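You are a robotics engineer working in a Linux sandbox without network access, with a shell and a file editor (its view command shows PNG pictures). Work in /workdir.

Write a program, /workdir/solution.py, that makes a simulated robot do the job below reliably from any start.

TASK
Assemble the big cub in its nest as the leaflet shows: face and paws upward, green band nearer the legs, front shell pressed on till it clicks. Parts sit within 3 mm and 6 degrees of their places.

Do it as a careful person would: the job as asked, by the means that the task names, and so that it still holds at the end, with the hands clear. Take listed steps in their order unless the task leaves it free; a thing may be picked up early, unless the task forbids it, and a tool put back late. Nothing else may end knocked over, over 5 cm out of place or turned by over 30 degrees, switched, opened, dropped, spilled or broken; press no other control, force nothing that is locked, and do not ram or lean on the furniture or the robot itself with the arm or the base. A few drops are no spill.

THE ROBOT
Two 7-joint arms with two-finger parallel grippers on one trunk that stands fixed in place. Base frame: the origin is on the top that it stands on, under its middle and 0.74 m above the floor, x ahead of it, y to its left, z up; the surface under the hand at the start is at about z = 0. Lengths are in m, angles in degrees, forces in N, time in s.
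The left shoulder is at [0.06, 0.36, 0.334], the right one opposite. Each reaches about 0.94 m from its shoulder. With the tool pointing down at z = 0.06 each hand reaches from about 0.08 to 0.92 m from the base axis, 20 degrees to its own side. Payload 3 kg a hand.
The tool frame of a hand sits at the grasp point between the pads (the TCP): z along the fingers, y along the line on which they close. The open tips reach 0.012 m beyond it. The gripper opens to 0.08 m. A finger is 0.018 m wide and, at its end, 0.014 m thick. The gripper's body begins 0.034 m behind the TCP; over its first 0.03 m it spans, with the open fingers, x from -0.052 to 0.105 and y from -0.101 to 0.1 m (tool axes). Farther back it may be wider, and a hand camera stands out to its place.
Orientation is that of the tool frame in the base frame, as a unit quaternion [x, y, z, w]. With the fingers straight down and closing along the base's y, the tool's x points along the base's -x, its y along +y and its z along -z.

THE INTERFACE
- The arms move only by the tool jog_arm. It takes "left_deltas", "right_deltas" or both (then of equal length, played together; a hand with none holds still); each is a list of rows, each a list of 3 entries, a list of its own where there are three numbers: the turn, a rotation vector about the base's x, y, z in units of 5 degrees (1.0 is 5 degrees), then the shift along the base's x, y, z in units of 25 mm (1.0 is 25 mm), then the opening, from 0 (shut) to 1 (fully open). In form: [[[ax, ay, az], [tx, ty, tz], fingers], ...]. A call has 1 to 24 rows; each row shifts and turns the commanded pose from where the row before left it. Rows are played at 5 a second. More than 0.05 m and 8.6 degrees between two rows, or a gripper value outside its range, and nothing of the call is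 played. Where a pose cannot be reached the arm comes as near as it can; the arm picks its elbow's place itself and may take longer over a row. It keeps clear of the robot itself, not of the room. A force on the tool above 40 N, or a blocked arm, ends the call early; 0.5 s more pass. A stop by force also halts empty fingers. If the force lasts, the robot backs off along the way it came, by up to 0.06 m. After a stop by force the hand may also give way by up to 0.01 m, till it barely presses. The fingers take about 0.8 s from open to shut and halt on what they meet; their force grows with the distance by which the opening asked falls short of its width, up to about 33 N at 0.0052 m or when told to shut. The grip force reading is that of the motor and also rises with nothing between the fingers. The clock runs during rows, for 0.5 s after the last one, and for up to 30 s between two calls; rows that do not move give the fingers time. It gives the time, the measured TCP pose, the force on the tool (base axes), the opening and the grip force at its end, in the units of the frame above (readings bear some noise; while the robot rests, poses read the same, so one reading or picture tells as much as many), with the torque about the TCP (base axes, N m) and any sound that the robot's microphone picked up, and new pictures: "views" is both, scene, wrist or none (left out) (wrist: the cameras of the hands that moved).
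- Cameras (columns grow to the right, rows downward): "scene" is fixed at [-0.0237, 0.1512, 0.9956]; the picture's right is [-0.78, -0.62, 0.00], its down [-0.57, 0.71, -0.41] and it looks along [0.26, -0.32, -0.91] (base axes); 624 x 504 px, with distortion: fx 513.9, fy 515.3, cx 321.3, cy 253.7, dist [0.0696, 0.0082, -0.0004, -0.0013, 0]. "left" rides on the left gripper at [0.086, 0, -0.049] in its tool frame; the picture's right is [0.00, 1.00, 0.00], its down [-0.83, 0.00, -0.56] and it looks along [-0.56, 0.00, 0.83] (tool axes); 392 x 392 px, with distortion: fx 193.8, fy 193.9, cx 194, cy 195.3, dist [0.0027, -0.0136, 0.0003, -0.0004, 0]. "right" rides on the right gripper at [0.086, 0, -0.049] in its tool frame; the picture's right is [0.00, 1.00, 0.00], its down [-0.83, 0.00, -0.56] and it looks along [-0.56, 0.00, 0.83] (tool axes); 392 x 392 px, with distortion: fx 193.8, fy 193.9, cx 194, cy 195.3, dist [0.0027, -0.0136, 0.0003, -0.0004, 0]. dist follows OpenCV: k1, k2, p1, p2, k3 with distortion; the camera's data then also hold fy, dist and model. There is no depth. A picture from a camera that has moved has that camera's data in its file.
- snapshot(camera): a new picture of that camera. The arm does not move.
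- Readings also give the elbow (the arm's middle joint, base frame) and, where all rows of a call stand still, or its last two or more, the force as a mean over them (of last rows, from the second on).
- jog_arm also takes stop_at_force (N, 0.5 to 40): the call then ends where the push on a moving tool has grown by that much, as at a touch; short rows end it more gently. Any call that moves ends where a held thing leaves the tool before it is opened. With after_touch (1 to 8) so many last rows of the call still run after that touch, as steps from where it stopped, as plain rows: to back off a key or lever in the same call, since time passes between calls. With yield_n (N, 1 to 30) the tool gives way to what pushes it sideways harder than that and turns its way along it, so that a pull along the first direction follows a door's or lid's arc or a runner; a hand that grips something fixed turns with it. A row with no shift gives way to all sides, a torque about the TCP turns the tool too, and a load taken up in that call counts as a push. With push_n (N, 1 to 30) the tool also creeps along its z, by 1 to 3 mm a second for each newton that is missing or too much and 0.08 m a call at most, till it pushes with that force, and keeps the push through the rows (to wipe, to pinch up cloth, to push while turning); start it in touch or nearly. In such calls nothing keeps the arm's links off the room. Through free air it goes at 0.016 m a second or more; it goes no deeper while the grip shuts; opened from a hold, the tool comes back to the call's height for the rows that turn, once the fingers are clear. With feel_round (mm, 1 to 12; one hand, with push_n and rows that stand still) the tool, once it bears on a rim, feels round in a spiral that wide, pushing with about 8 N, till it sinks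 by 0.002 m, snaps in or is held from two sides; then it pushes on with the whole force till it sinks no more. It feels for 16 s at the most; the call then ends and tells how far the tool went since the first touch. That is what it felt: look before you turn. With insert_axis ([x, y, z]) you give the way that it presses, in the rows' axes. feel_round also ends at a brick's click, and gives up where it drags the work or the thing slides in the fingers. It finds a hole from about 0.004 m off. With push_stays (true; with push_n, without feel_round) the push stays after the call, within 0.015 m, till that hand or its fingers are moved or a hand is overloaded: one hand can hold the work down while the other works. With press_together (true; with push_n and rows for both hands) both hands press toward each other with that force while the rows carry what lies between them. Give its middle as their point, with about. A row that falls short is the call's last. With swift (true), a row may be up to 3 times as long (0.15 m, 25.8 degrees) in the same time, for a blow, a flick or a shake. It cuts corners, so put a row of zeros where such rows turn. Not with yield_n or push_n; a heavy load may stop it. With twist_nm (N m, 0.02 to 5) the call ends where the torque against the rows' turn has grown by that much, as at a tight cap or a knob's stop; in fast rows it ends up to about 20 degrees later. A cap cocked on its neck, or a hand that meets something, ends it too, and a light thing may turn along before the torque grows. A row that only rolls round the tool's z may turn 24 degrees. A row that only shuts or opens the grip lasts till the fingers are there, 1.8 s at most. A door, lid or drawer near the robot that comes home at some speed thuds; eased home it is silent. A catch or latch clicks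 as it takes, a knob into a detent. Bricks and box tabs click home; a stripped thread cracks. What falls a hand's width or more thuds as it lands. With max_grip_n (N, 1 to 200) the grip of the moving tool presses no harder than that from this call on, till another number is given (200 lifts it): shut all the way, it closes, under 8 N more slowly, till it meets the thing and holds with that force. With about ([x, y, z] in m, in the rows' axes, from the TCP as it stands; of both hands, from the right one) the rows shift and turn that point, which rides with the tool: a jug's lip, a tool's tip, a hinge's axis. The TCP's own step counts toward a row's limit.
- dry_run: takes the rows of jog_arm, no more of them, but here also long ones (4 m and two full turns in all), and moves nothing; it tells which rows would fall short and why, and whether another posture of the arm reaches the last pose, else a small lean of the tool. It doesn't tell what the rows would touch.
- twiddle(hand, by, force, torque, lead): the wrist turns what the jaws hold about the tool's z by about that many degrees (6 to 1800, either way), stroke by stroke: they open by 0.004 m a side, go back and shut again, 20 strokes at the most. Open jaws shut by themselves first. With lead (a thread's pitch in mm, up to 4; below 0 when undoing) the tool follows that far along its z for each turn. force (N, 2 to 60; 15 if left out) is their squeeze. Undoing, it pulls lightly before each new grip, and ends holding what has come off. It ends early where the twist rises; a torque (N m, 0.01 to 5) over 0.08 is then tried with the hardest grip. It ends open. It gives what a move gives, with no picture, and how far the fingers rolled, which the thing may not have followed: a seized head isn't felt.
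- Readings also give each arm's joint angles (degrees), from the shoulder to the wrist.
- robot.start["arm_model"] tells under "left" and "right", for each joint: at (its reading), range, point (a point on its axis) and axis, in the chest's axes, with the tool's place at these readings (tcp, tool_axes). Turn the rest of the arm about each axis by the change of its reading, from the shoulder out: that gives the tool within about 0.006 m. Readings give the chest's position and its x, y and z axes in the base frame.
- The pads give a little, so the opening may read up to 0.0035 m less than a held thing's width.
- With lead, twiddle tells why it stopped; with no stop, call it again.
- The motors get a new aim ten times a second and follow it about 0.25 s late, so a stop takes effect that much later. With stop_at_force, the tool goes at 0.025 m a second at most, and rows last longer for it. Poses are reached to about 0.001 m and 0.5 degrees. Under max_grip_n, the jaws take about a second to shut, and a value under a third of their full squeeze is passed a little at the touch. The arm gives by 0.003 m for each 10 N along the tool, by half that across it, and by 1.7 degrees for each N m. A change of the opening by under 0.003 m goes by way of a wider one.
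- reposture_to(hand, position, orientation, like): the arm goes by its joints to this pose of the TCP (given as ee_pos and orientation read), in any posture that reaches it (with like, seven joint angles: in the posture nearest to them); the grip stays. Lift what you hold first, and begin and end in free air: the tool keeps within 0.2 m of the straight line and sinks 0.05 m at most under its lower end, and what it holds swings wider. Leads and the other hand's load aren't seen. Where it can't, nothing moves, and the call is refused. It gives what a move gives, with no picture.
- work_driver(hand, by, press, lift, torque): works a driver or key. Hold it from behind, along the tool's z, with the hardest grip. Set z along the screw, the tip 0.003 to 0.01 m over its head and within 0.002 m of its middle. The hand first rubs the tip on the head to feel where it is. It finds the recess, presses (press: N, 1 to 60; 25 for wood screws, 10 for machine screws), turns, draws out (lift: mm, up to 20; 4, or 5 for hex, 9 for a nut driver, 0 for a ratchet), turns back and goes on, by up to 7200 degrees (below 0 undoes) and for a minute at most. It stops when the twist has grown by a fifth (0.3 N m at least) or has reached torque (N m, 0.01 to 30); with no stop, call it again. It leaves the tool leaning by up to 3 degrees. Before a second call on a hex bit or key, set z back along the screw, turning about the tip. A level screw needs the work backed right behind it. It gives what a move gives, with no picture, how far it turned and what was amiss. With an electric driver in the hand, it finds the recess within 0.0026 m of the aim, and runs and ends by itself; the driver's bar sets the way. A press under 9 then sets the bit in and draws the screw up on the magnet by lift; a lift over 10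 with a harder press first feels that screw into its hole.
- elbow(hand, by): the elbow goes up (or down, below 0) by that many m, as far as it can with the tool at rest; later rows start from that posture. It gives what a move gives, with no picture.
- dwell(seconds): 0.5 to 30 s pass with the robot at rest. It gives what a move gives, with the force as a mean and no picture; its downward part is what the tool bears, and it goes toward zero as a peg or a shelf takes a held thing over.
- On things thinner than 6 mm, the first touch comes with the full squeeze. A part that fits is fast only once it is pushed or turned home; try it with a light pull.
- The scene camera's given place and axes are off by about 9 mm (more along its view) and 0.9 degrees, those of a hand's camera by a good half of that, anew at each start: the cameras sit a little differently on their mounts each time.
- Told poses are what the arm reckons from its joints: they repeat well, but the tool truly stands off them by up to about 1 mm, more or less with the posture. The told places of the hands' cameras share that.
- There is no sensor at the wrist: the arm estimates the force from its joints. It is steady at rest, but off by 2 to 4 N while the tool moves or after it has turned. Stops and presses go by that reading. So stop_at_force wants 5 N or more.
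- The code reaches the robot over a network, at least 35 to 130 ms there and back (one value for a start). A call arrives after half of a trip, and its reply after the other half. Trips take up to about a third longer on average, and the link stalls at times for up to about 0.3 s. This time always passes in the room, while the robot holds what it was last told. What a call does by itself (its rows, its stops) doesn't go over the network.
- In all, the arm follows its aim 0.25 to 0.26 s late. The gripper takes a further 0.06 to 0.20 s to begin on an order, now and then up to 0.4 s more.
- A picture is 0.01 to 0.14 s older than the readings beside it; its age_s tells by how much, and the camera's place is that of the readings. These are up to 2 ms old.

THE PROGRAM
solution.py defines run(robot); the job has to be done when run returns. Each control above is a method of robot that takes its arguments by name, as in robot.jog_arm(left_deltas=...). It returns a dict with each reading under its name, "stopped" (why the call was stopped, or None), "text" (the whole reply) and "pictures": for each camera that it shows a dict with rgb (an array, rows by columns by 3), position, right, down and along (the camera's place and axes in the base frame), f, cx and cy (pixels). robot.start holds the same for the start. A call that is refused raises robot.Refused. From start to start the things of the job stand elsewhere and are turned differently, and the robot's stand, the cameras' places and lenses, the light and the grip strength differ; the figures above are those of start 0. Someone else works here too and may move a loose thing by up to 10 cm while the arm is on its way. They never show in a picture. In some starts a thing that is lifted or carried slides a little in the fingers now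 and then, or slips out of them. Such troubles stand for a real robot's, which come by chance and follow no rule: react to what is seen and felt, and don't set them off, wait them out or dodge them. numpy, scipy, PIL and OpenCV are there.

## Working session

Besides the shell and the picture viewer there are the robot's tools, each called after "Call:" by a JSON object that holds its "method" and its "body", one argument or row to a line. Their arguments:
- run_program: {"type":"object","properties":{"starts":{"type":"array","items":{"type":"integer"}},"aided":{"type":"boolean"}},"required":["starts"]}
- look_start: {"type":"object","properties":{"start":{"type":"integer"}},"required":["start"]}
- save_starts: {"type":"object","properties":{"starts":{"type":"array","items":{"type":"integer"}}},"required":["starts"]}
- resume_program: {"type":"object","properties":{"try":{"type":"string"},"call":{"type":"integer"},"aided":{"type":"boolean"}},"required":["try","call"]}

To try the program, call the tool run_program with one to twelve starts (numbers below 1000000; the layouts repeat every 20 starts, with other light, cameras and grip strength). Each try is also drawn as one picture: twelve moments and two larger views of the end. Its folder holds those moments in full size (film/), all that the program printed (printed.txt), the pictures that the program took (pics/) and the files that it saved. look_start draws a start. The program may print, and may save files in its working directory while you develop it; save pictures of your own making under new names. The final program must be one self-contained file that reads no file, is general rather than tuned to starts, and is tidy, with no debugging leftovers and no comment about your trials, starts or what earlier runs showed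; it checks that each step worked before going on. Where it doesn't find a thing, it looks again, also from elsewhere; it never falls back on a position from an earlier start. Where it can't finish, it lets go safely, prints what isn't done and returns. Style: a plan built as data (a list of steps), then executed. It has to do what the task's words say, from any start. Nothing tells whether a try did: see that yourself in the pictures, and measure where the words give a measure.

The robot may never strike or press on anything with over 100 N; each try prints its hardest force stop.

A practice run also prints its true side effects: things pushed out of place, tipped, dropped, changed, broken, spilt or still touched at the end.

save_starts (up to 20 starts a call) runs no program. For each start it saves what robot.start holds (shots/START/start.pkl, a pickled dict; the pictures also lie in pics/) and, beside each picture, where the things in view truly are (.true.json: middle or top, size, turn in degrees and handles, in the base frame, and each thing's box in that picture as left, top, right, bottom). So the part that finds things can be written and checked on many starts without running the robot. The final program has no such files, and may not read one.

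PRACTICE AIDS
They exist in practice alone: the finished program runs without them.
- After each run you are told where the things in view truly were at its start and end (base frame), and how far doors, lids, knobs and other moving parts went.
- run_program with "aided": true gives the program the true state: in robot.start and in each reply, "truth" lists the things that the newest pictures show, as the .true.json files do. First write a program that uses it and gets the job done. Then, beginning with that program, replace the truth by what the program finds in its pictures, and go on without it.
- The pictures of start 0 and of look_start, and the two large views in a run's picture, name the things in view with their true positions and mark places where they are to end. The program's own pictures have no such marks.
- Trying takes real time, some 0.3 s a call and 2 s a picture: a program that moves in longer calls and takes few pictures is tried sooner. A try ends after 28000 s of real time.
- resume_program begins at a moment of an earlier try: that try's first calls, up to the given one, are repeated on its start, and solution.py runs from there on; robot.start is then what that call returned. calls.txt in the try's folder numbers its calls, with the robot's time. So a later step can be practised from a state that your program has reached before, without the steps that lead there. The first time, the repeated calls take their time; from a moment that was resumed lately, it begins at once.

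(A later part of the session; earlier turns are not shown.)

Call:
{"method": "run_program", "body": {
  "starts": [9],
  "aided": true
}}

```text
start 9: the program ran to its end; ended at 28 s after 18 calls; force stops 0; side effects: none; picture: runs/020_start9/film.png
truly, at the start (base frame, m): back shell middle [0.265, 0.204, 0.014], turned -78.0 degrees; big cub arm middle [0.406, 0.01, 0.009], turned -139.0 degrees; big cub arm middle [0.394, -0.098, 0.009], turned 93.0 degrees; big cub leg middle [0.237, -0.058, 0.014], turned -148.0 degrees; big cub leg middle [0.315, -0.062, 0.014], turned -52.0 degrees; big cub head middle [0.181, 0.189, 0.018], turned 164.0 degrees; front shell middle [0.354, 0.222, 0.009], turned -104.0 degrees; big cub leaflet middle [0.575, 0.107, 0.133], turned -91.0 degrees; top plate middle [0.345, -0.395, 0.007], turned -87.0 degrees
truly, at the end (base frame, m): back shell middle [0.265, 0.204, 0.014], turned -78.0 degrees; big cub arm middle [0.406, 0.01, 0.009], turned -139.0 degrees; big cub arm middle [0.394, -0.098, 0.009], turned 93.0 degrees; big cub leg middle [0.237, -0.058, 0.014], turned -148.0 degrees; big cub leg middle [0.315, -0.062, 0.014], turned -52.0 degrees; big cub head middle [0.181, 0.189, 0.018], turned 164.0 degrees; front shell middle [0.354, 0.222, 0.009], turned -104.0 degrees; big cub leaflet middle [0.575, 0.107, 0.133], turned -91.0 degrees
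```

```bash
cd /workdir; ls; ls dev; cat dev/mkd.sh; wc -l dev/*.py; cat dev/geo.py dev/kin.py
```

```text
dev
pics
runs
shots
solution.py
start0
v
v.png
H6.npy
H6.pkl
base.py
bot1.py
dbg.py
e1.py
e10.py
e11.py
e12.py
e13.py
e14.py
e2.py
e3.py
e4.py
e5.py
e6.py
e7.py
e8.py
e9.py
f3.py
find.py
fit.json
fit2.py
fitshape.py
geo.py
hands.py
job.py
job_v1.py
kin.py
m1.py
m2.py
m3.py
m4.py
mk.sh
mkd.sh
obs.pkl
off.py
room.py
see.py
see0.py
shapes.py
shapes0.py
sheet.py
show.sh
slides.py
t1.py
t2.py
t3.py
t4.py
t5.py
t6.py
t7.py
top.py
truth.pkl
view.py
vis.py
#!/bin/bash
/workdir/dev/mk.sh geo.py kin.py shapes.py room.py hands.py see.py find.py job.py "$@"; cd /workdir; python3 -c "import solution"
    44 dev/base.py
    46 dev/bot1.py
    61 dev/dbg.py
    20 dev/e1.py
    46 dev/e10.py
    10 dev/e11.py
    15 dev/e12.py
    26 dev/e13.py
    14 dev/e14.py
    19 dev/e2.py
    32 dev/e3.py
    29 dev/e4.py
    15 dev/e5.py
    31 dev/e6.py
    37 dev/e7.py
    19 dev/e8.py
    36 dev/e9.py
    21 dev/f3.py
   176 dev/find.py
    48 dev/fit2.py
    66 dev/fitshape.py
   281 dev/geo.py
   209 dev/hands.py
   477 dev/job.py
   375 dev/job_v1.py
   121 dev/kin.py
    22 dev/m1.py
    56 dev/m2.py
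    18 dev/m3.py
    21 dev/m4.py
    26 dev/off.py
    91 dev/room.py
    70 dev/see.py
    33 dev/see0.py
   126 dev/shapes.py
    66 dev/shapes0.py
    14 dev/sheet.py
    16 dev/slides.py
    18 dev/t1.py
     9 dev/t2.py
    15 dev/t3.py
    12 dev/t4.py
    21 dev/t5.py
    19 dev/t6.py
     7 dev/t7.py
    10 dev/top.py
    34 dev/view.py
    28 dev/vis.py
  3006 total
import collections
import contextlib
import copy
import itertools

import cv2
import numpy as np
from scipy import ndimage
from scipy.sparse.csgraph import dijkstra
from scipy.spatial import cKDTree
from scipy.spatial.transform import Rotation

MM = 0.001


# ---------------------------------------------------------------- poses (4 x 4 matrices)

def pose(rot=None, pos=(0, 0, 0)):
    m = np.eye(4)
    if rot is not None:
        m[:3, :3] = rot
    m[:3, 3] = pos
    return m


def turn(axis, degrees):
    return pose(Rotation.from_euler(axis, degrees, degrees=True).as_matrix())


def shift(x=0.0, y=0.0, z=0.0):
    return pose(pos=(x, y, z))


def flat(x, y, yaw, z=0.0):
    return shift(x, y, z) @ turn("z", yaw)


def twist(v):
    """The pose given by a shift (m) and a rotation vector (rad)."""
    return pose(Rotation.from_rotvec(v[3:6]).as_matrix(), v[:3])


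def untwist(m):
    return np.r_[m[:3, 3], Rotation.from_matrix(m[:3, :3]).as_rotvec()]


def carried(m):
    """The matrix that carries a twist from the frame m into the frame that m is given in."""
    out = np.zeros((6, 6))
    out[:3, :3] = out[3:, 3:] = m[:3, :3]
    out[:3, 3:] = np.cross(m[:3, 3], m[:3, :3].T).T
    return out


def inv(m):
    return pose(m[:3, :3].T, -m[:3, :3].T @ m[:3, 3])


def apply(m, points):
    """Points moved by a pose, or by each of many."""
    return np.asarray(points) @ m[:3, :3].T + m[:3, 3] if m.ndim == 2 else \
        points @ np.swapaxes(m[:, :3, :3], 1, 2) + m[:, None, :3, 3]


def yaw_of(m):
    return np.degrees(np.arctan2(m[1, 0], m[0, 0]))


def level(m, z=0.0):
    return flat(m[0, 3], m[1, 3], yaw_of(m), z)


def tilt_of(m):
    return np.degrees(np.arccos(np.clip(m[2, 2], -1, 1)))


def angle_of(m):
    return np.degrees(np.linalg.norm(untwist(m)[3:]))


def wrap(degrees):
    return (degrees + 180) % 360 - 180


# ---------------------------------------------------------------- shapes (given in mm)

TABLE, CREAM, RIM, BORE, TAN, BROWN, GREEN, PURPLE, PLATE, MARK, PAD, OTHER = range(12)
COLOURS = np.array([(54, 75, 92), (190, 178, 142), (225, 212, 172), (55, 52, 40), (160, 122, 80), (55, 40, 34),
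                    (32, 98, 55), (120, 60, 165), (62, 64, 62), (185, 190, 180), (35, 35, 35), (0, 0, 0)], float)


def loft(rings, paint):
    """A surface through closed rings of points; paint is one colour, or one for each strip."""
    rings = np.asarray(rings, float)
    n, m = rings.shape[:2]
    i, j = np.mgrid[:n - 1, :m]
    a, b = i * m + j, i * m + (j + 1) % m
    faces = np.concatenate([np.stack([a, b, b + m], -1), np.stack([a, b + m, a + m], -1)]).reshape(-1, 3)
    paint = np.asarray(paint)
    paint = np.broadcast_to(paint[:, None] if paint.ndim == 1 else paint, (n - 1, m))
    return rings.reshape(-1, 3), faces, np.tile(paint.ravel(), 2)


def oval(x, y, z, a, b=None, yaw=0.0, n=24):
    t = np.linspace(0, 2 * np.pi, n, endpoint=False)
    return apply(flat(x, y, yaw, z), np.c_[a * np.cos(t), (a if b is None else b) * np.sin(t), 0 * t])


def onto_blob(points, x, y, z, a, b, c, along=2.0, across=2.0):
    """Points moved towards or away from the middle of a superellipsoid till they lie on it."""
    d = points - (x, y, z)
    q = np.abs(d / (a, b, c)) + 1e-9
    size = (q[..., 0] ** along + (q[..., 1] ** across + q[..., 2] ** across) ** (along / across)) ** (1 / along)
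    return d / size[..., None] + (x, y, z)


def blob(spec, paint=CREAM, n=14):
    u, t = np.meshgrid(np.linspace(0, np.pi, n + 1), np.linspace(0, 2 * np.pi, 2 * n, endpoint=False), indexing="ij")
    ball = np.stack([np.cos(u), np.sin(u) * np.cos(t), np.sin(u) * np.sin(t)], -1)
    return loft(onto_blob(ball * spec[3:6] + spec[:3], *spec), paint)


def spot(spec, x, y, z, a, b, paint, lean=0.0):
    """A patch of colour on a blob, round the point (x, y, z)."""
    discs = [apply(shift(x, y, z) @ turn("y", lean), oval(0, 0, 0, a * k, b * k, n=16)) for k in (0, 0.5, 1)]
    skin = np.array(spec, float)
    skin[3:6] += 0.15
    return loft(onto_blob(np.array(discs), *skin), paint)


def box(x0, x1, y0, y1, z0, z1, paint):
    corners = np.array([(x0, y0), (x1, y0), (x1, y1), (x0, y1)], float)
    middle = np.tile(corners.mean(0), (4, 1))
    return loft([np.c_[c, [z] * 4] for c, z in ((middle, z0), (corners, z0), (corners, z1), (middle, z1))], paint)


def thinned(points, cell):
    """In each cell of a grid, the point that lies farthest out."""
    points = points[np.argsort(-np.linalg.norm(points - points.mean(0), axis=1))]
    return points[np.unique(np.floor(points / cell), axis=0, return_index=True)[1]]


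class Shape:
    def __init__(self, pieces):
        first = np.cumsum([0] + [len(p[0]) for p in pieces])
        self.points = np.concatenate([p[0] for p in pieces]) * MM
        self.faces = np.concatenate([p[1] + k for p, k in zip(pieces, first)])
        self.paint = np.concatenate([p[2] for p in pieces])
        self.middle = (self.points.min(0) + self.points.max(0)) / 2
        skin = np.concatenate([self.points, self.points[self.faces].mean(1)])
        self.cloud, self.sketch = thinned(skin, 3 * MM), thinned(skin, 9 * MM)


# ---------------------------------------------------------------- pictures

class Picture:
    """An undistorted picture, with its camera's told pose."""

    def __init__(self, data):
        self.focal = np.array([data["f"], data.get("fy", data["f"])])
        self.centre = np.array([data["cx"], data["cy"]])
        k = np.array([[self.focal[0], 0, self.centre[0]], [0, self.focal[1], self.centre[1]], [0, 0, 1]])
        self.size = np.array(data["rgb"].shape[1::-1])
        maps = cv2.initUndistortRectifyMap(k, np.array(data.get("dist", [0] * 5), float), None, k,
                                           tuple(self.size), cv2.CV_32FC1)
        self.rgb = cv2.remap(np.asarray(data["rgb"], np.float32), *maps, cv2.INTER_CUBIC,
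                             borderMode=cv2.BORDER_REPLICATE)
        axes = np.stack([data["right"], data["down"], data["along"]], 1)
        self.told = pose(Rotation.from_matrix(axes).as_matrix(), data["position"])

    def project(self, points):
        return points[..., :2] / np.maximum(points[..., 2:], 1e-3) * self.focal + self.centre

    def rays(self, pixels):
        flat_ = (np.asarray(pixels, float) - self.centre) / self.focal
        return np.concatenate([flat_, np.ones(flat_.shape[:-1] + (1,))], -1)

    def sample(self, pixels):
        p = pixels.astype(np.float32)
        return cv2.remap(self.rgb, p[..., 0], p[..., 1], cv2.INTER_CUBIC, borderMode=cv2.BORDER_REPLICATE)

    def window(self, points, margin):
        pixels = self.project(points)
        low = np.clip(np.floor(pixels.min(0) - margin), 0, self.size - 2)
        return low, np.clip(np.ceil(pixels.max(0) + margin), low + 1, self.size - 1)


class Drawing:
    """Shapes as a picture's camera sees them; items are (shape, its pose in the camera's frame)."""

    def __init__(self, picture, items, window, scale):
        self.picture, self.scale, self.origin = picture, scale, window[0]
        width, height = ((window[1] - window[0]) * scale).astype(int) + 1
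        corners = np.concatenate([apply(m, s.points)[s.faces] for s, m in items])
        owner = np.concatenate([np.full(len(s.faces), i) for i, (s, _) in enumerate(items)] + [[-1]])
        paint = np.concatenate([s.paint for s, _ in items] + [[TABLE]])
        normal = np.cross(corners[:, 1] - corners[:, 0], corners[:, 2] - corners[:, 0])
        offset = (normal * corners[:, 0]).sum(1)
        flat_ = (picture.project(corners) - self.origin) * scale
        top = np.clip(np.ceil(flat_[..., 1].min(1)), 0, height).astype(int)
        rows = np.clip(np.ceil(flat_[..., 1].max(1)), 0, height).astype(int) - top
        rows[(corners[..., 2].min(1) < 0.005) | (np.abs(offset) < 1e-16)] = 0
        rows[(flat_[..., 0].max(1) < 0) | (flat_[..., 0].min(1) > width)] = 0
        face, y = spread(top, rows)
        a, b = flat_[face], flat_[face][:, [1, 2, 0]]
        with np.errstate(all="ignore"):
            x = a[..., 0] + (y[:, None] - a[..., 1]) * (b[..., 0] - a[..., 0]) / (b[..., 1] - a[..., 1])
        crosses = (a[..., 1] <= y[:, None]) != (b[..., 1] <= y[:, None])
        left = np.clip(np.ceil(np.where(crosses, x, np.inf).min(1)), 0, width).astype(int)
        right = np.clip(np.ceil(np.where(crosses, x, -np.inf).max(1)), 0, width).astype(int)
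        plane = normal[face] / offset[face, None]
        at_zero = (plane * picture.rays(np.c_[0 * y, y] / scale + self.origin)).sum(1)
        span, x = spread(left, np.maximum(right - left, 0))
        nearness = at_zero[span] + x * (plane[:, 0] / (scale * picture.focal[0]))[span]
        key = np.zeros(width * height, np.int64)
        np.maximum.at(key, y[span] * width + x, (np.clip(nearness * 1e6, 1, 1e9).astype(np.int64) << 20) + face[span])
        key = key.reshape(height, width)
        self.face = np.where(key > 0, key & 0xFFFFF, -1)
        self.depth = 1e6 / np.maximum(key >> 20, 1)
        self.owner, self.paint = owner[self.face], paint[self.face]

    def pixels(self, x, y):
        return np.stack([x, y], -1) / self.scale + self.origin

    def outline(self, wanted, clear=2.0):
        """Points where a colour of a wanted item ends: place, normal in the picture, colours and item."""
        label = self.paint
        found = []
        for dy, dx in ((0, 1), (1, 0)):
            y, x = np.nonzero(label[dy:, dx:] != label[:label.shape[0] - dy, :label.shape[1] - dx])
            keep = (x if dy else y) % self.scale == 0
            y, x = y[keep], x[keep]
            swap = self.depth[y + dy, x + dx] < self.depth[y, x]
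            found.append(np.c_[x + dx * swap, y + dy * swap, x + dx * ~swap, y + dy * ~swap])
        x, y, ox, oy = np.concatenate(found).T
        reach = int(np.ceil(clear * self.scale)) + 2
        keep = np.isin(self.owner[y, x], wanted) & (np.minimum(x, y) > reach)
        keep &= (x < label.shape[1] - reach - 1) & (y < label.shape[0] - reach - 1)
        x, y, ox, oy = x[keep], y[keep], ox[keep], oy[keep]
        inner, outer = label[y, x], label[oy, ox]
        dy, dx = np.mgrid[-self.scale - 1:self.scale + 2, -self.scale - 1:self.scale + 2].reshape(2, -1)
        weight = np.exp(-(dx * dx + dy * dy) / self.scale ** 2)
        normal = sum((same * weight) @ np.c_[dx, dy] for same in (
            label[oy[:, None] + dy, ox[:, None] + dx] == outer[:, None],
            -1.0 * (label[y[:, None] + dy, x[:, None] + dx] == inner[:, None])))
        normal /= np.linalg.norm(normal, axis=1, keepdims=True) + 1e-9
        keep = (inner != OTHER) & (outer != OTHER) & (np.abs((normal * np.c_[ox - x, oy - y]).sum(1)) > 0.65)
        for side, own in ((-1, inner), (1, outer)):
            for far in (0.5, 1.0):
                step = np.rint(normal * side * far * clear * self.scale).astype(int)
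                seen = label[y + step[:, 1], x + step[:, 0]]
                keep &= (seen == own) | (np.isin(seen, (CREAM, RIM)) & np.isin(own, (CREAM, RIM)) & (
                    ~np.isin(inner + outer - own, (CREAM, RIM))))
        place = self.picture.rays(self.pixels((x + ox) / 2, (y + oy) / 2)) * self.depth[y, x, None]
        return dict(place=place[keep], normal=normal[keep], inner=inner[keep], outer=outer[keep],
                    owner=self.owner[y, x][keep], face=self.face[y, x][keep])


def spread(first, count):
    """For runs of whole numbers: each member's run, and the member."""
    run = np.repeat(np.arange(len(count)), count)
    return run, np.arange(len(run)) + (first - (np.cumsum(count) - count))[run]


def find_edges(picture, pixels, normal, inner, outer, reach):
    """How far along each normal the picture changes from the inner colour to the outer, and how strongly."""
    step = 0.25
    u = np.arange(-reach - 2, reach + 2 + step / 2, step)
    contrast = COLOURS[inner] - COLOURS[outer]
    contrast /= np.linalg.norm(contrast, axis=1, keepdims=True)
    along = normal[:, ::-1] * (1, -1)
    line = pixels[:, None] + u[:, None] * normal[:, None]
    colours = sum(picture.sample(line + k * along[:, None]) for k in (-0.7, 0, 0.7)) / 3
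    slope = -ndimage.gaussian_filter1d((colours * contrast[:, None]).sum(2), 0.5 / step, 1, order=1) / step
    peaks = np.zeros_like(slope)
    peaks[:, 1:-1] = np.where((slope[:, 1:-1] >= slope[:, :-2]) & (slope[:, 1:-1] > slope[:, 2:]), slope[:, 1:-1], 0)
    score = np.sqrt(np.maximum(peaks, 0)) * np.exp(-0.5 * (u / reach) ** 2) * (np.abs(u) <= reach)
    best, rows = np.clip(score.argmax(1), 1, len(u) - 2), np.arange(len(pixels))
    before, at, after = (slope[rows, best + k] for k in (-1, 0, 1))
    fraction = np.clip(0.5 * (before - after) / np.minimum(before - 2 * at + after, -1e-6), -0.5, 0.5)
    return u[best] + fraction * step, np.where(score.max(1) > 0, at, 0)
from geo import *


# ---------------------------------------------------------------- the arms and the room

DOWN = turn("y", 180)  # fingers straight down, the hand's camera towards the robot
MOUNT = pose(Rotation.from_matrix([[0, -0.82706, -0.56213], [1, 0, 0], [0, -0.56213, 0.82706]]).as_matrix(),
             (0.086, 0, -0.0488))  # a hand's camera in its tool frame, as told
FULL_OPENING = 0.08
TIP = 0.012  # how far the fingertips reach beyond the TCP

# Balls (x, y, z, radius) that cover the hand, in the tool frame, and one finger, from its pad's face.
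HAND_BALLS = np.array([(0, y, z, 0.024) for y in np.linspace(-0.078, 0.078, 7) for z in (-0.057, -0.08)]
                      + [(0.087, 0, -0.053, 0.02), (0.05, 0, -0.08, 0.016), (-0.033, 0, -0.065, 0.024),
                         (0, 0, -0.13, 0.048), (-0.06, 0, -0.122, 0.032)])
FINGER_BALLS = np.array([(x, y, z, 0.0045) for x in (-0.0048, 0.0048) for y in (0.004, 0.010) for z in (0.0078, 0)]
                        + [(0, 0.012, -0.011, 0.011), (0, 0.017, -0.026, 0.012)])


def box_gap(points, low, high):
    """Signed distance of points from an upright box."""
    d = np.maximum(np.asarray(low) - points, points - high)
    return np.linalg.norm(np.maximum(d, 0), axis=-1) + np.minimum(d.max(-1), 0)


def post_gap(points, radius, top):
    """Signed distance of points from a cylinder that stands on the origin."""
    side, above = np.hypot(points[..., 0], points[..., 1]) - radius, points[..., 2] - top
    return np.hypot(np.maximum(side, 0), np.maximum(above, 0)) + np.minimum(np.maximum(side, above), 0)


def mast_gap(points):
    return np.minimum.reduce([post_gap(points, 0.05, 0.07), post_gap(points, 0.02, 2.0),
                              box_gap(points, (-0.09, -0.028, 0.07), (0.06, 0.028, 0.11))])


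def ball_gaps(a, ra, b, rb):
    """The least gap between two sets of balls, for each leading index."""
    d = (a * a).sum(-1)[..., :, None] + (b * b).sum(-1)[..., None, :] - 2 * a @ np.swapaxes(b, -1, -2)
    return (np.sqrt(np.maximum(d, 0)) - ra[:, None] - rb).min((-1, -2))


class Linkage:
    """One arm's kinematics. Postures are arrays of seven joint angles in degrees, many at a time."""

    def __init__(self, start, side):
        model = start["arm_model"][side]
        chest = pose(np.array(start["chest axes"]).T, start["chest position"])
        self.at, self.limits = np.array(model["at"]), np.array(model["range"]) + (3, -3)
        self.pivots, self.axes = apply(chest, model["point"]), np.array(model["axis"]) @ chest[:3, :3].T
        self.axes /= np.linalg.norm(self.axes, axis=1, keepdims=True)
        self.tool_at = pose(Rotation.from_quat(start[side + "_orientation"]).as_matrix(), start[side + "_ee_pos"])
        self.cross = np.cross(np.eye(3), self.axes[:, None])
        shoulder, upper, elbow, wrist, flange = self.pivots[[0, 2, 3, 4, 6]]
        across, up = self.axes[[1, 3, 5]], np.array([0, 0, 1.0])
        fore = self.axes[4] * np.sign(self.axes[4] @ (wrist - elbow))
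        foot = shoulder * (1, 1, 0)
        balls = [(0, foot + d, r) for d, r in (((0, 0, 0.04), 0.076), ((-0.05, 0, 0.02), 0.088),
                                                ((-0.09, 0, 0.02), 0.07), ((0, 0, 0.12), 0.064))]
        balls += [(1, shoulder - up * d, 0.06) for d in (0.14, 0.07)]
        balls += [(1, shoulder + across[0] * d, 0.06) for d in (-0.07, 0, 0.07)]
        balls += [(2, shoulder + (upper - shoulder) * k, 0.06) for k in (0.25, 0.45, 0.65)]
        balls += [(3, (shoulder + 5 * upper + 6 * elbow) / 12, 0.06)]
        balls += [(3, elbow + across[1] * d, 0.058) for d in (-0.055, 0, 0.055)]
        balls += [(5, wrist - fore * d + across[2] * e, r) for d, e, r in (
            (0.31, 0, 0.06), (0.24, 0, 0.058), (0.18, 0.045, 0.048), (0.12, 0.08, 0.036), (0.06, 0.09, 0.038),
            (0, 0.078, 0.052), (0, 0.01, 0.054))]
        balls += [(6, flange - self.tool_at[:3, 2] * d, 0.048) for d in (0.09, 0.14)]
        balls += [(7, apply(self.tool_at, b[:3]), b[3]) for b in HAND_BALLS]
        self.link, self.balls, self.radii = (np.array(v) for v in zip(*balls))

    def frames(self, postures):
        """How each link has moved from its place at the start."""
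        a = np.radians(np.atleast_2d(postures) - self.at)[..., None, None]
        steps = np.tile(np.eye(4), (len(a), 7, 1, 1))
        steps[..., :3, :3] += np.sin(a) * self.cross + (1 - np.cos(a)) * (self.cross @ self.cross)
        steps[..., :3, 3] = self.pivots - (steps[..., :3, :3] @ self.pivots[..., None])[..., 0]
        out = np.tile(np.eye(4), (len(a), 8, 1, 1))
        for i in range(7):
            out[:, i + 1] = out[:, i] @ steps[:, i]
        return out

    def tool(self, postures):
        return self.frames(postures)[:, 7] @ self.tool_at

    def body(self, postures):
        """The tool's poses and the centres of the balls that cover the arm."""
        frames = self.frames(postures)
        own = frames[:, self.link]
        return frames[:, 7] @ self.tool_at, (own[..., :3, :3] @ self.balls[..., None])[..., 0] + own[..., :3, 3]

    def solve(self, targets, seeds, rounds=30):
        """From each seed a posture that reaches its target, and whether it does."""
        q = np.clip(np.atleast_2d(seeds), *self.limits.T).astype(float)
        for _ in range(rounds + 1):
            frames = self.frames(q)
            tool = frames[:, 7] @ self.tool_at
            spin = Rotation.from_matrix(targets[..., :3, :3] @ np.swapaxes(tool[:, :3, :3], 1, 2)).as_rotvec()
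            error = np.c_[targets[..., :3, 3] - tool[:, :3, 3], 0.3 * spin]
            reached = np.linalg.norm(error, axis=1) < 5e-4
            if reached.all():
                break
            axes = (frames[:, :7, :3, :3] @ self.axes[..., None])[..., 0]
            pivots = (frames[:, :7, :3, :3] @ self.pivots[..., None])[..., 0] + frames[:, :7, :3, 3]
            jac = np.concatenate([np.cross(axes, tool[:, None, :3, 3] - pivots), 0.3 * axes], 2)
            for _ in range(2):
                step = (jac @ np.linalg.solve(np.swapaxes(jac, 1, 2) @ jac + 2e-4 * np.eye(6), error[..., None]))[..., 0]
                jac[((q <= self.limits[:, 0]) & (step < 0)) | ((q >= self.limits[:, 1]) & (step > 0))] = 0
            step *= np.minimum(1, 0.5 / (np.abs(step).max(1, keepdims=True) + 1e-9))
            q = np.clip(q + np.degrees(step) * ~reached[:, None], *self.limits.T)
        return q, reached

    def own_gap(self, balls, other_balls, other_radii):
        """How clear postures are of the arm's own root, of the mast and of the other arm."""
        root, far, moving = self.link <= 2, self.link >= 6, self.link >= 2
        wrist = (self.link == 5) & (np.linalg.norm(self.balls - self.pivots[4], axis=1) < 0.13)
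        far = far | wrist
        return np.minimum.reduce([
            ball_gaps(balls[:, far], self.radii[far], balls[:, root], self.radii[root]),
            ball_gaps(balls[:, moving], self.radii[moving], other_balls, other_radii),
            (mast_gap(balls[:, moving]) - self.radii[moving]).min(1)])
```

```bash
cd /workdir; cat dev/shapes.py dev/room.py
```

```text
from geo import *


# ---------------------------------------------------------------- the cub's parts and its nest
# A part's frame lies on what it rests on. That of a limb or the head is under its eyelet, x towards its body;
# those of the shells and the nest are in their middle, x towards the head.

NEST_TOP = 18.0
POCKET_FLOOR = 10.0
NEST_BOX = (-0.072, -0.075, -1), (0.092, 0.075, NEST_TOP * MM)
LEAFLET_LEAN = 32.0
SHELL_FLOOR, SHELL_RIM, POST_TOP = 13.5, 21.1, 27.0
POSTS = {"left leg": (-15.6, 9.5, 150), "right leg": (-15.6, -9.5, -150), "left arm": (9, 13.5, 70),
         "right arm": (9, -13.5, -70), "head": (19, 0, 0)}  # x, y and the way the part points


def eyelet(height):
    low, high = height - 3.5, height + 3.5
    rings = [oval(0, 0, z, r) for r, z in ((2.9, low), (5.45, low), (5.45, high), (2.9, high), (2.9, low))]
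    return [loft(rings, [CREAM, CREAM, CREAM, BORE]), box(4, 18, -3.35, 3.35, low, high, CREAM)]


def arm_shape():
    body = np.array([30.2, 0, 8.6, 17.8, 8.4, 8.8, 2.6, 2.85])
    return Shape(eyelet(9.1) + [blob(body), spot(body, 39.7, 0, 16, 3.75, 3.35, TAN)])


def leg_shape():
    body = np.array([29.75, 0, 8.9, 17.3, 9.85, 9.1, 2.7, 2.95])
    foot = np.array([40.6, 0, 16.7, 7.6, 8.9, 10.1, 2.35, 2.5])
    toes = [spot(foot, 42.2, y, z, a, b, TAN) for y, z, a, b in ((0, 26, 1.65, 1.45), (4.1, 25, 1.4, 1.2),
                                                                 (-4.1, 25, 1.4, 1.2))]
    return Shape(eyelet(8.9) + [blob(body), blob(foot), spot(foot, 48, 0, 15, 6, 6, TAN, 90)] + toes)


def head_shape():
    pieces = eyelet(9.2) + [blob(np.array([33.15, 0, 14.4, 20.15, 23.6, 16.6, 2.18, 2.21]), n=18),
                            blob(np.array([28, 0, 28, 6.5, 8.5, 5]), n=8),
                            blob(np.array([29.8, 0, 34.5, 1.9, 2.75, 1.5]), BROWN, 6)]
    for side in (-1, 1):
        ear = np.array([49.45, 17.8 * side, 15.3, 7.4, 7.45, 4.5])
        pieces += [blob(ear, n=10), spot(ear, 53.1, 20.3 * side, 20.3, 4.35, 4.45, TAN),
                   blob(np.array([38.1, 9.15 * side, 29.6, 2.1, 2.1, 1.2]), BROWN, 6)]
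    points, faces, paint = blob(np.array([6.6, 0, 0, 4.4, 4.95, 3.7]), PURPLE, 6)
    pieces += [(apply(shift(49, 0, 27.8) @ turn("y", 37.5) @ turn("z", 72 * k), points), faces, paint)
               for k in range(5)]
    return Shape(pieces + [blob(np.array([49, 0, 27.8, 3, 3, 2]), PURPLE, 4)])


def front_shape():
    a, b = 28.85, 24.85
    band = np.arccos(np.array([14.03, 1.9]) / a)
    cuts = -a * np.cos(np.r_[np.linspace(0, band[0], 10), np.linspace(*band, 4)[1:-1], np.linspace(band[1], np.pi, 18)])
    rings = []
    for x in cuts:
        y = b * np.sqrt(max(1 - (x / a) ** 2, 0)) * np.cos(np.linspace(0, np.pi, 25))
        z = 4.5 + 12.75 * np.maximum(1 - np.hypot(x / a, y / b) ** 2.45, 0) ** (1 / 2.6)
        rings.append(np.c_[np.full(27, x), np.r_[y, y[-1], y[0]], np.r_[z, 0, 0]])
    paint = np.full((len(cuts) - 1, 27), CREAM)
    paint[9:12, :25] = paint[9:12, 26] = GREEN
    return Shape([loft(rings, paint)])


def back_shape():
    a, b = 28.62, 24.7
    pieces = [loft([oval(0, 0, z, a * k, b * k, n=48) for k, z in (
        (0, 0), (0.81, 0), (0.895, 2), (0.967, 4.5), (1.008, 8), (1, SHELL_FLOOR), (0, SHELL_FLOOR))], CREAM)]
    for first, last in ((12, 54), (76, 134), (158, 202), (226, 284), (306, 348)):
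        t = np.radians(np.linspace(first, last, 10))
        rings = np.stack([np.c_[(a - inset) * np.cos(t), (b - inset) * np.sin(t), z + 0 * t] for inset, z in (
            (0, SHELL_FLOOR), (0, SHELL_RIM), (2.05, SHELL_RIM), (2.05, SHELL_FLOOR))], 1)
        ends = [np.tile(rings[k].mean(0), (1, 4, 1)) for k in (0, -1)]
        paint = np.full((11, 4), CREAM)
        paint[1:-1, 1] = RIM
        pieces.append(loft(np.concatenate([ends[0], rings, ends[1]]), paint))
    return Shape(pieces + [loft([oval(x, y, z, r, n=12) for r, z in (
        (2.6, SHELL_FLOOR), (2.6, POST_TOP - 2), (1.5, POST_TOP), (0, POST_TOP))], CREAM) for x, y, _ in POSTS.values()])


MARKS = [(53, 0, 20.8, 24.75, 0)] + [(x, y * side, a, b, yaw * side) for x, y, a, b, yaw in (
    (19.72, 43.23, 17.27, 9.87, 70), (-43.43, 25.29, 17.27, 11.35, 150), (68.38, 17.85, 7.86, 7.86, 0)) for side in (1, -1)]


def nest_shape():
    corners = [oval(x, y, 0, 8, n=48)[12 * k:12 * k + 12] for k, (x, y) in enumerate(
        ((84, 67), (-64, 67), (-64, -67), (84, -67)))]
    foot = np.concatenate(corners)
    pocket = [oval(0, 0, z, a, b, n=48) for z, a, b in ((NEST_TOP, 31, 27), (NEST_TOP - 2, 29.6, 25.6), (POCKET_FLOOR, 28, 24), (POCKET_FLOOR, 0, 0))]
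    return Shape([loft([foot, foot + (0, 0, NEST_TOP)] + pocket, PLATE)]
                 + [box(-13, 13, 75 * side, 98 * side, 0, 7, OTHER) for side in (1, -1)]
                 + [loft([oval(x, y, NEST_TOP + 0.1, a * k, b * k, yaw, n=48) for k in (0, 1)], MARK)
                    for x, y, a, b, yaw in MARKS])


def finger_shape(opening):
    """Generous outlines of the fingers and the palm in the tool frame, for what they may hide."""
    gap = opening / MM / 2
    return Shape([box(-11, 11, side * (gap - 1), side * (gap + 17), -13, 14, OTHER) for side in (1, -1)]
                 + [box(-13, 13, side * (gap + 2), side * (gap + 32), -45, -5, OTHER) for side in (1, -1)]
                 + [box(-35, 35, -60, 60, -60, -34, OTHER)])


NEST = nest_shape()
LEAFLET = Shape([box(0, 5, -220, 220, -10, 330, OTHER)])


class Kind:
    """A kind of part, with lengths given in mm.

    bulk is its middle, girth the range of its half width in a picture, roll how many degrees it may roll as the
    pads shut on it, and holds are the ways to grip it: the point between the pads, the turn of the line on which
    they close, the width there, and a cost."""

    def __init__(self, name, shape, bulk, girth, roll, holds):
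        self.name, self.shape, self.roll = name, shape, roll
        self.bulk, self.girth = np.array(bulk) * MM, np.array(girth) * MM
        self.holds = [(flat(x * MM, 0, yaw, z * MM), width * MM, cost) for x, z, yaw, width, cost in holds]
        self.rests = [np.eye(4)]


BACK = Kind("back shell", back_shape(), (0, 0, 12), (14, 40), 0.5, [(-2, 23.5, 0, 49.8, 0), (0, 23.5, 90, 57.7, 60)])
FRONT = Kind("front shell", front_shape(), (0, 0, 8), (14, 40), 1, [(-3, 13.5, 0, 49.7, 0), (0, 13.5, 90, 57.7, 60)])
HEAD = Kind("head", head_shape(), (33, 0, 14.5), (13, 40), 2, [(33, 19, 0, 47.2, 0)])
LEG = Kind("leg", leg_shape(), (31, 0, 10), (0, 17), 3, [(30, 14.5, 0, 19.7, 0), (36, 14.5, 0, 19.7, 40)])
ARM = Kind("arm", arm_shape(), (30, 0, 8.7), (0, 17), 6, [(30, 14.5, 0, 16.8, 0), (35, 14.5, 0, 16.8, 40)])
KINDS = {kind.name: kind for kind in (BACK, FRONT, HEAD, LEG, ARM)}
from kin import *
from shapes import *


class Trouble(Exception):
    """Something did not go as it should; the step may be tried again."""


class Room:
    """What the arms must keep off: the table, boxes (pose, low corner, high corner) and clouds of points."""

    def __init__(self):
        self.boxes = {"side wall": (np.eye(4), (-1, 0.56, -1), (2, 2, 2)),
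                      "other work": (np.eye(4), (-1, -2, -1), (2, -0.45, 0.1)),
                      "parts not seen yet": (np.eye(4), (-1, -2, -1), (2, 2, 0.05))}
        self.clouds = {}
        self.set_leaflet(shift(0.29), 2.0)

    def set_leaflet(self, place, half_width):
        """The leaflet, by the middle of its lower edge, and what stands behind and beside it."""
        edge = place[0, 3]
        self.boxes.update({"leaflet": (place @ turn("y", LEAFLET_LEAN), (0, -half_width, 0), (0.1, half_width, 0.315)),
                           "other leaflet": (shift(edge - 0.02) @ turn("y", LEAFLET_LEAN), (0, -2, 0), (0.3, -0.36, 0.315)),
                           "shelves": (np.eye(4), (edge + 0.13, -2, 0.34), (2, 2, 2)),
                           "back wall": (np.eye(4), (edge + 0.23, -2, -1), (2, 2, 2))})

    def survey(self, without=(), floor=0.0):
        """A function that tells, for sets of balls, how near each set comes to anything but the named things."""
        boxes = [(inv(m), low, high) for name, (m, low, high) in self.boxes.items() if name not in without]
        clouds = [cloud for name, cloud in self.clouds.items() if name not in without]
        tree = cKDTree(np.concatenate(clouds + [[(0, 0, -1)]]))

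        def gap(centres, radii):
            gaps = np.minimum.reduce([centres[..., 2] - floor] + [box_gap(apply(m, centres), *size) for m, *size in boxes])
            low = centres[..., 2] - radii < tree.maxes[2] + 0.02
            gaps[low] = np.minimum(gaps[low], tree.query(centres[low], distance_upper_bound=0.08)[0])
            return (gaps - radii).min(-1)
        return gap


LEVERS = np.radians([0.55, 0.55, 0.4, 0.45, 0.25, 0.25, 0.11])  # how far a degree of each joint moves the hand


def between(a, b, step):
    count = int(np.abs(b - a) @ LEVERS / step) + 2
    return np.linspace(a, b, count)


def find_route(linkage, slack, start, goal, keep_low, rng):
    """Postures that lead from start to goal by straight, clear moves of the joints."""
    ends = np.array([start, goal])
    tools, least = linkage.tool(ends), np.minimum(slack(ends) - 0.001, 0)
    mixes = np.repeat([0, 0.25, 0.5, 0.75, 1], 6)
    seeds = start + mixes[:, None] * (goal - start)
    targets = linkage.tool(seeds)
    upright = np.array([flat(m[0, 3], m[1, 3], yaw_of(m @ DOWN)) @ DOWN for m in targets])
    targets[6:-6] = upright[6:-6]
    targets[:, 2, 3] = np.interp(mixes, (0, 1), tools[:, 2, 3]) + np.tile([0.0, 0.02, 0.04, 0.08, 0.16, 0.28], 5)
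    nodes, verdicts = ends, {}
    for count in (60, 200, 400, 0):
        found, reached = linkage.solve(targets, seeds, 15)
        found = found[reached]
        nodes = np.concatenate([nodes, found[slack(found) > 0]]) if len(found) else nodes
        lengths = (np.abs(nodes[:, None] - nodes) / ([1] * 6 + [2])).max(2) + 0.1 * np.abs(nodes[:, None] - nodes).sum(2)
        heights = linkage.tool(nodes)[:, 2, 3]
        costs = (lengths + 15) * (1 + (heights[:, None] + heights) * (10 if keep_low else 0.5))
        for _ in range(150):
            for (i, j), clear in verdicts.items():
                costs[i, j] = costs[j, i] = costs[i, j] if clear else 0
            before = dijkstra(costs, indices=0, return_predecessors=True)[1]
            if before[1] < 0:
                break
            path = [1]
            while path[0] != 0:
                path.insert(0, before[path[0]])
            for i, j in zip(path, path[1:]):
                if (i, j) not in verdicts:
                    line = between(nodes[i], nodes[j], 0.012)
                    away = np.abs(line[:, None] - ends) @ LEVERS
                    allowed = (least * np.clip(1.5 - away / 0.06, 0, 1)).min(1)
                    verdicts[i, j] = verdicts[j, i] = bool((slack(line[2::5]) >= allowed[2::5]).all()
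                                                           if len(line) > 9 else True) and (slack(line) >= allowed).all()
                if not verdicts[i, j]:
                    break
            else:
                return nodes[path]
        seeds = start + rng.uniform(0, 1, (count, 1)) * (goal - start) + rng.normal(0, count ** 0.5 * 2, (count, 7))
        seeds = np.clip(seeds, *linkage.limits.T)
        targets = np.array([flat(np.clip(m[0, 3], 0.05, 0.35), m[1, 3], yaw_of(m @ DOWN), rng.uniform(0.08, 0.5)) @ DOWN
                            for m in linkage.tool(seeds)]) if count else None
    raise Trouble("found no clear route for the arm")
```

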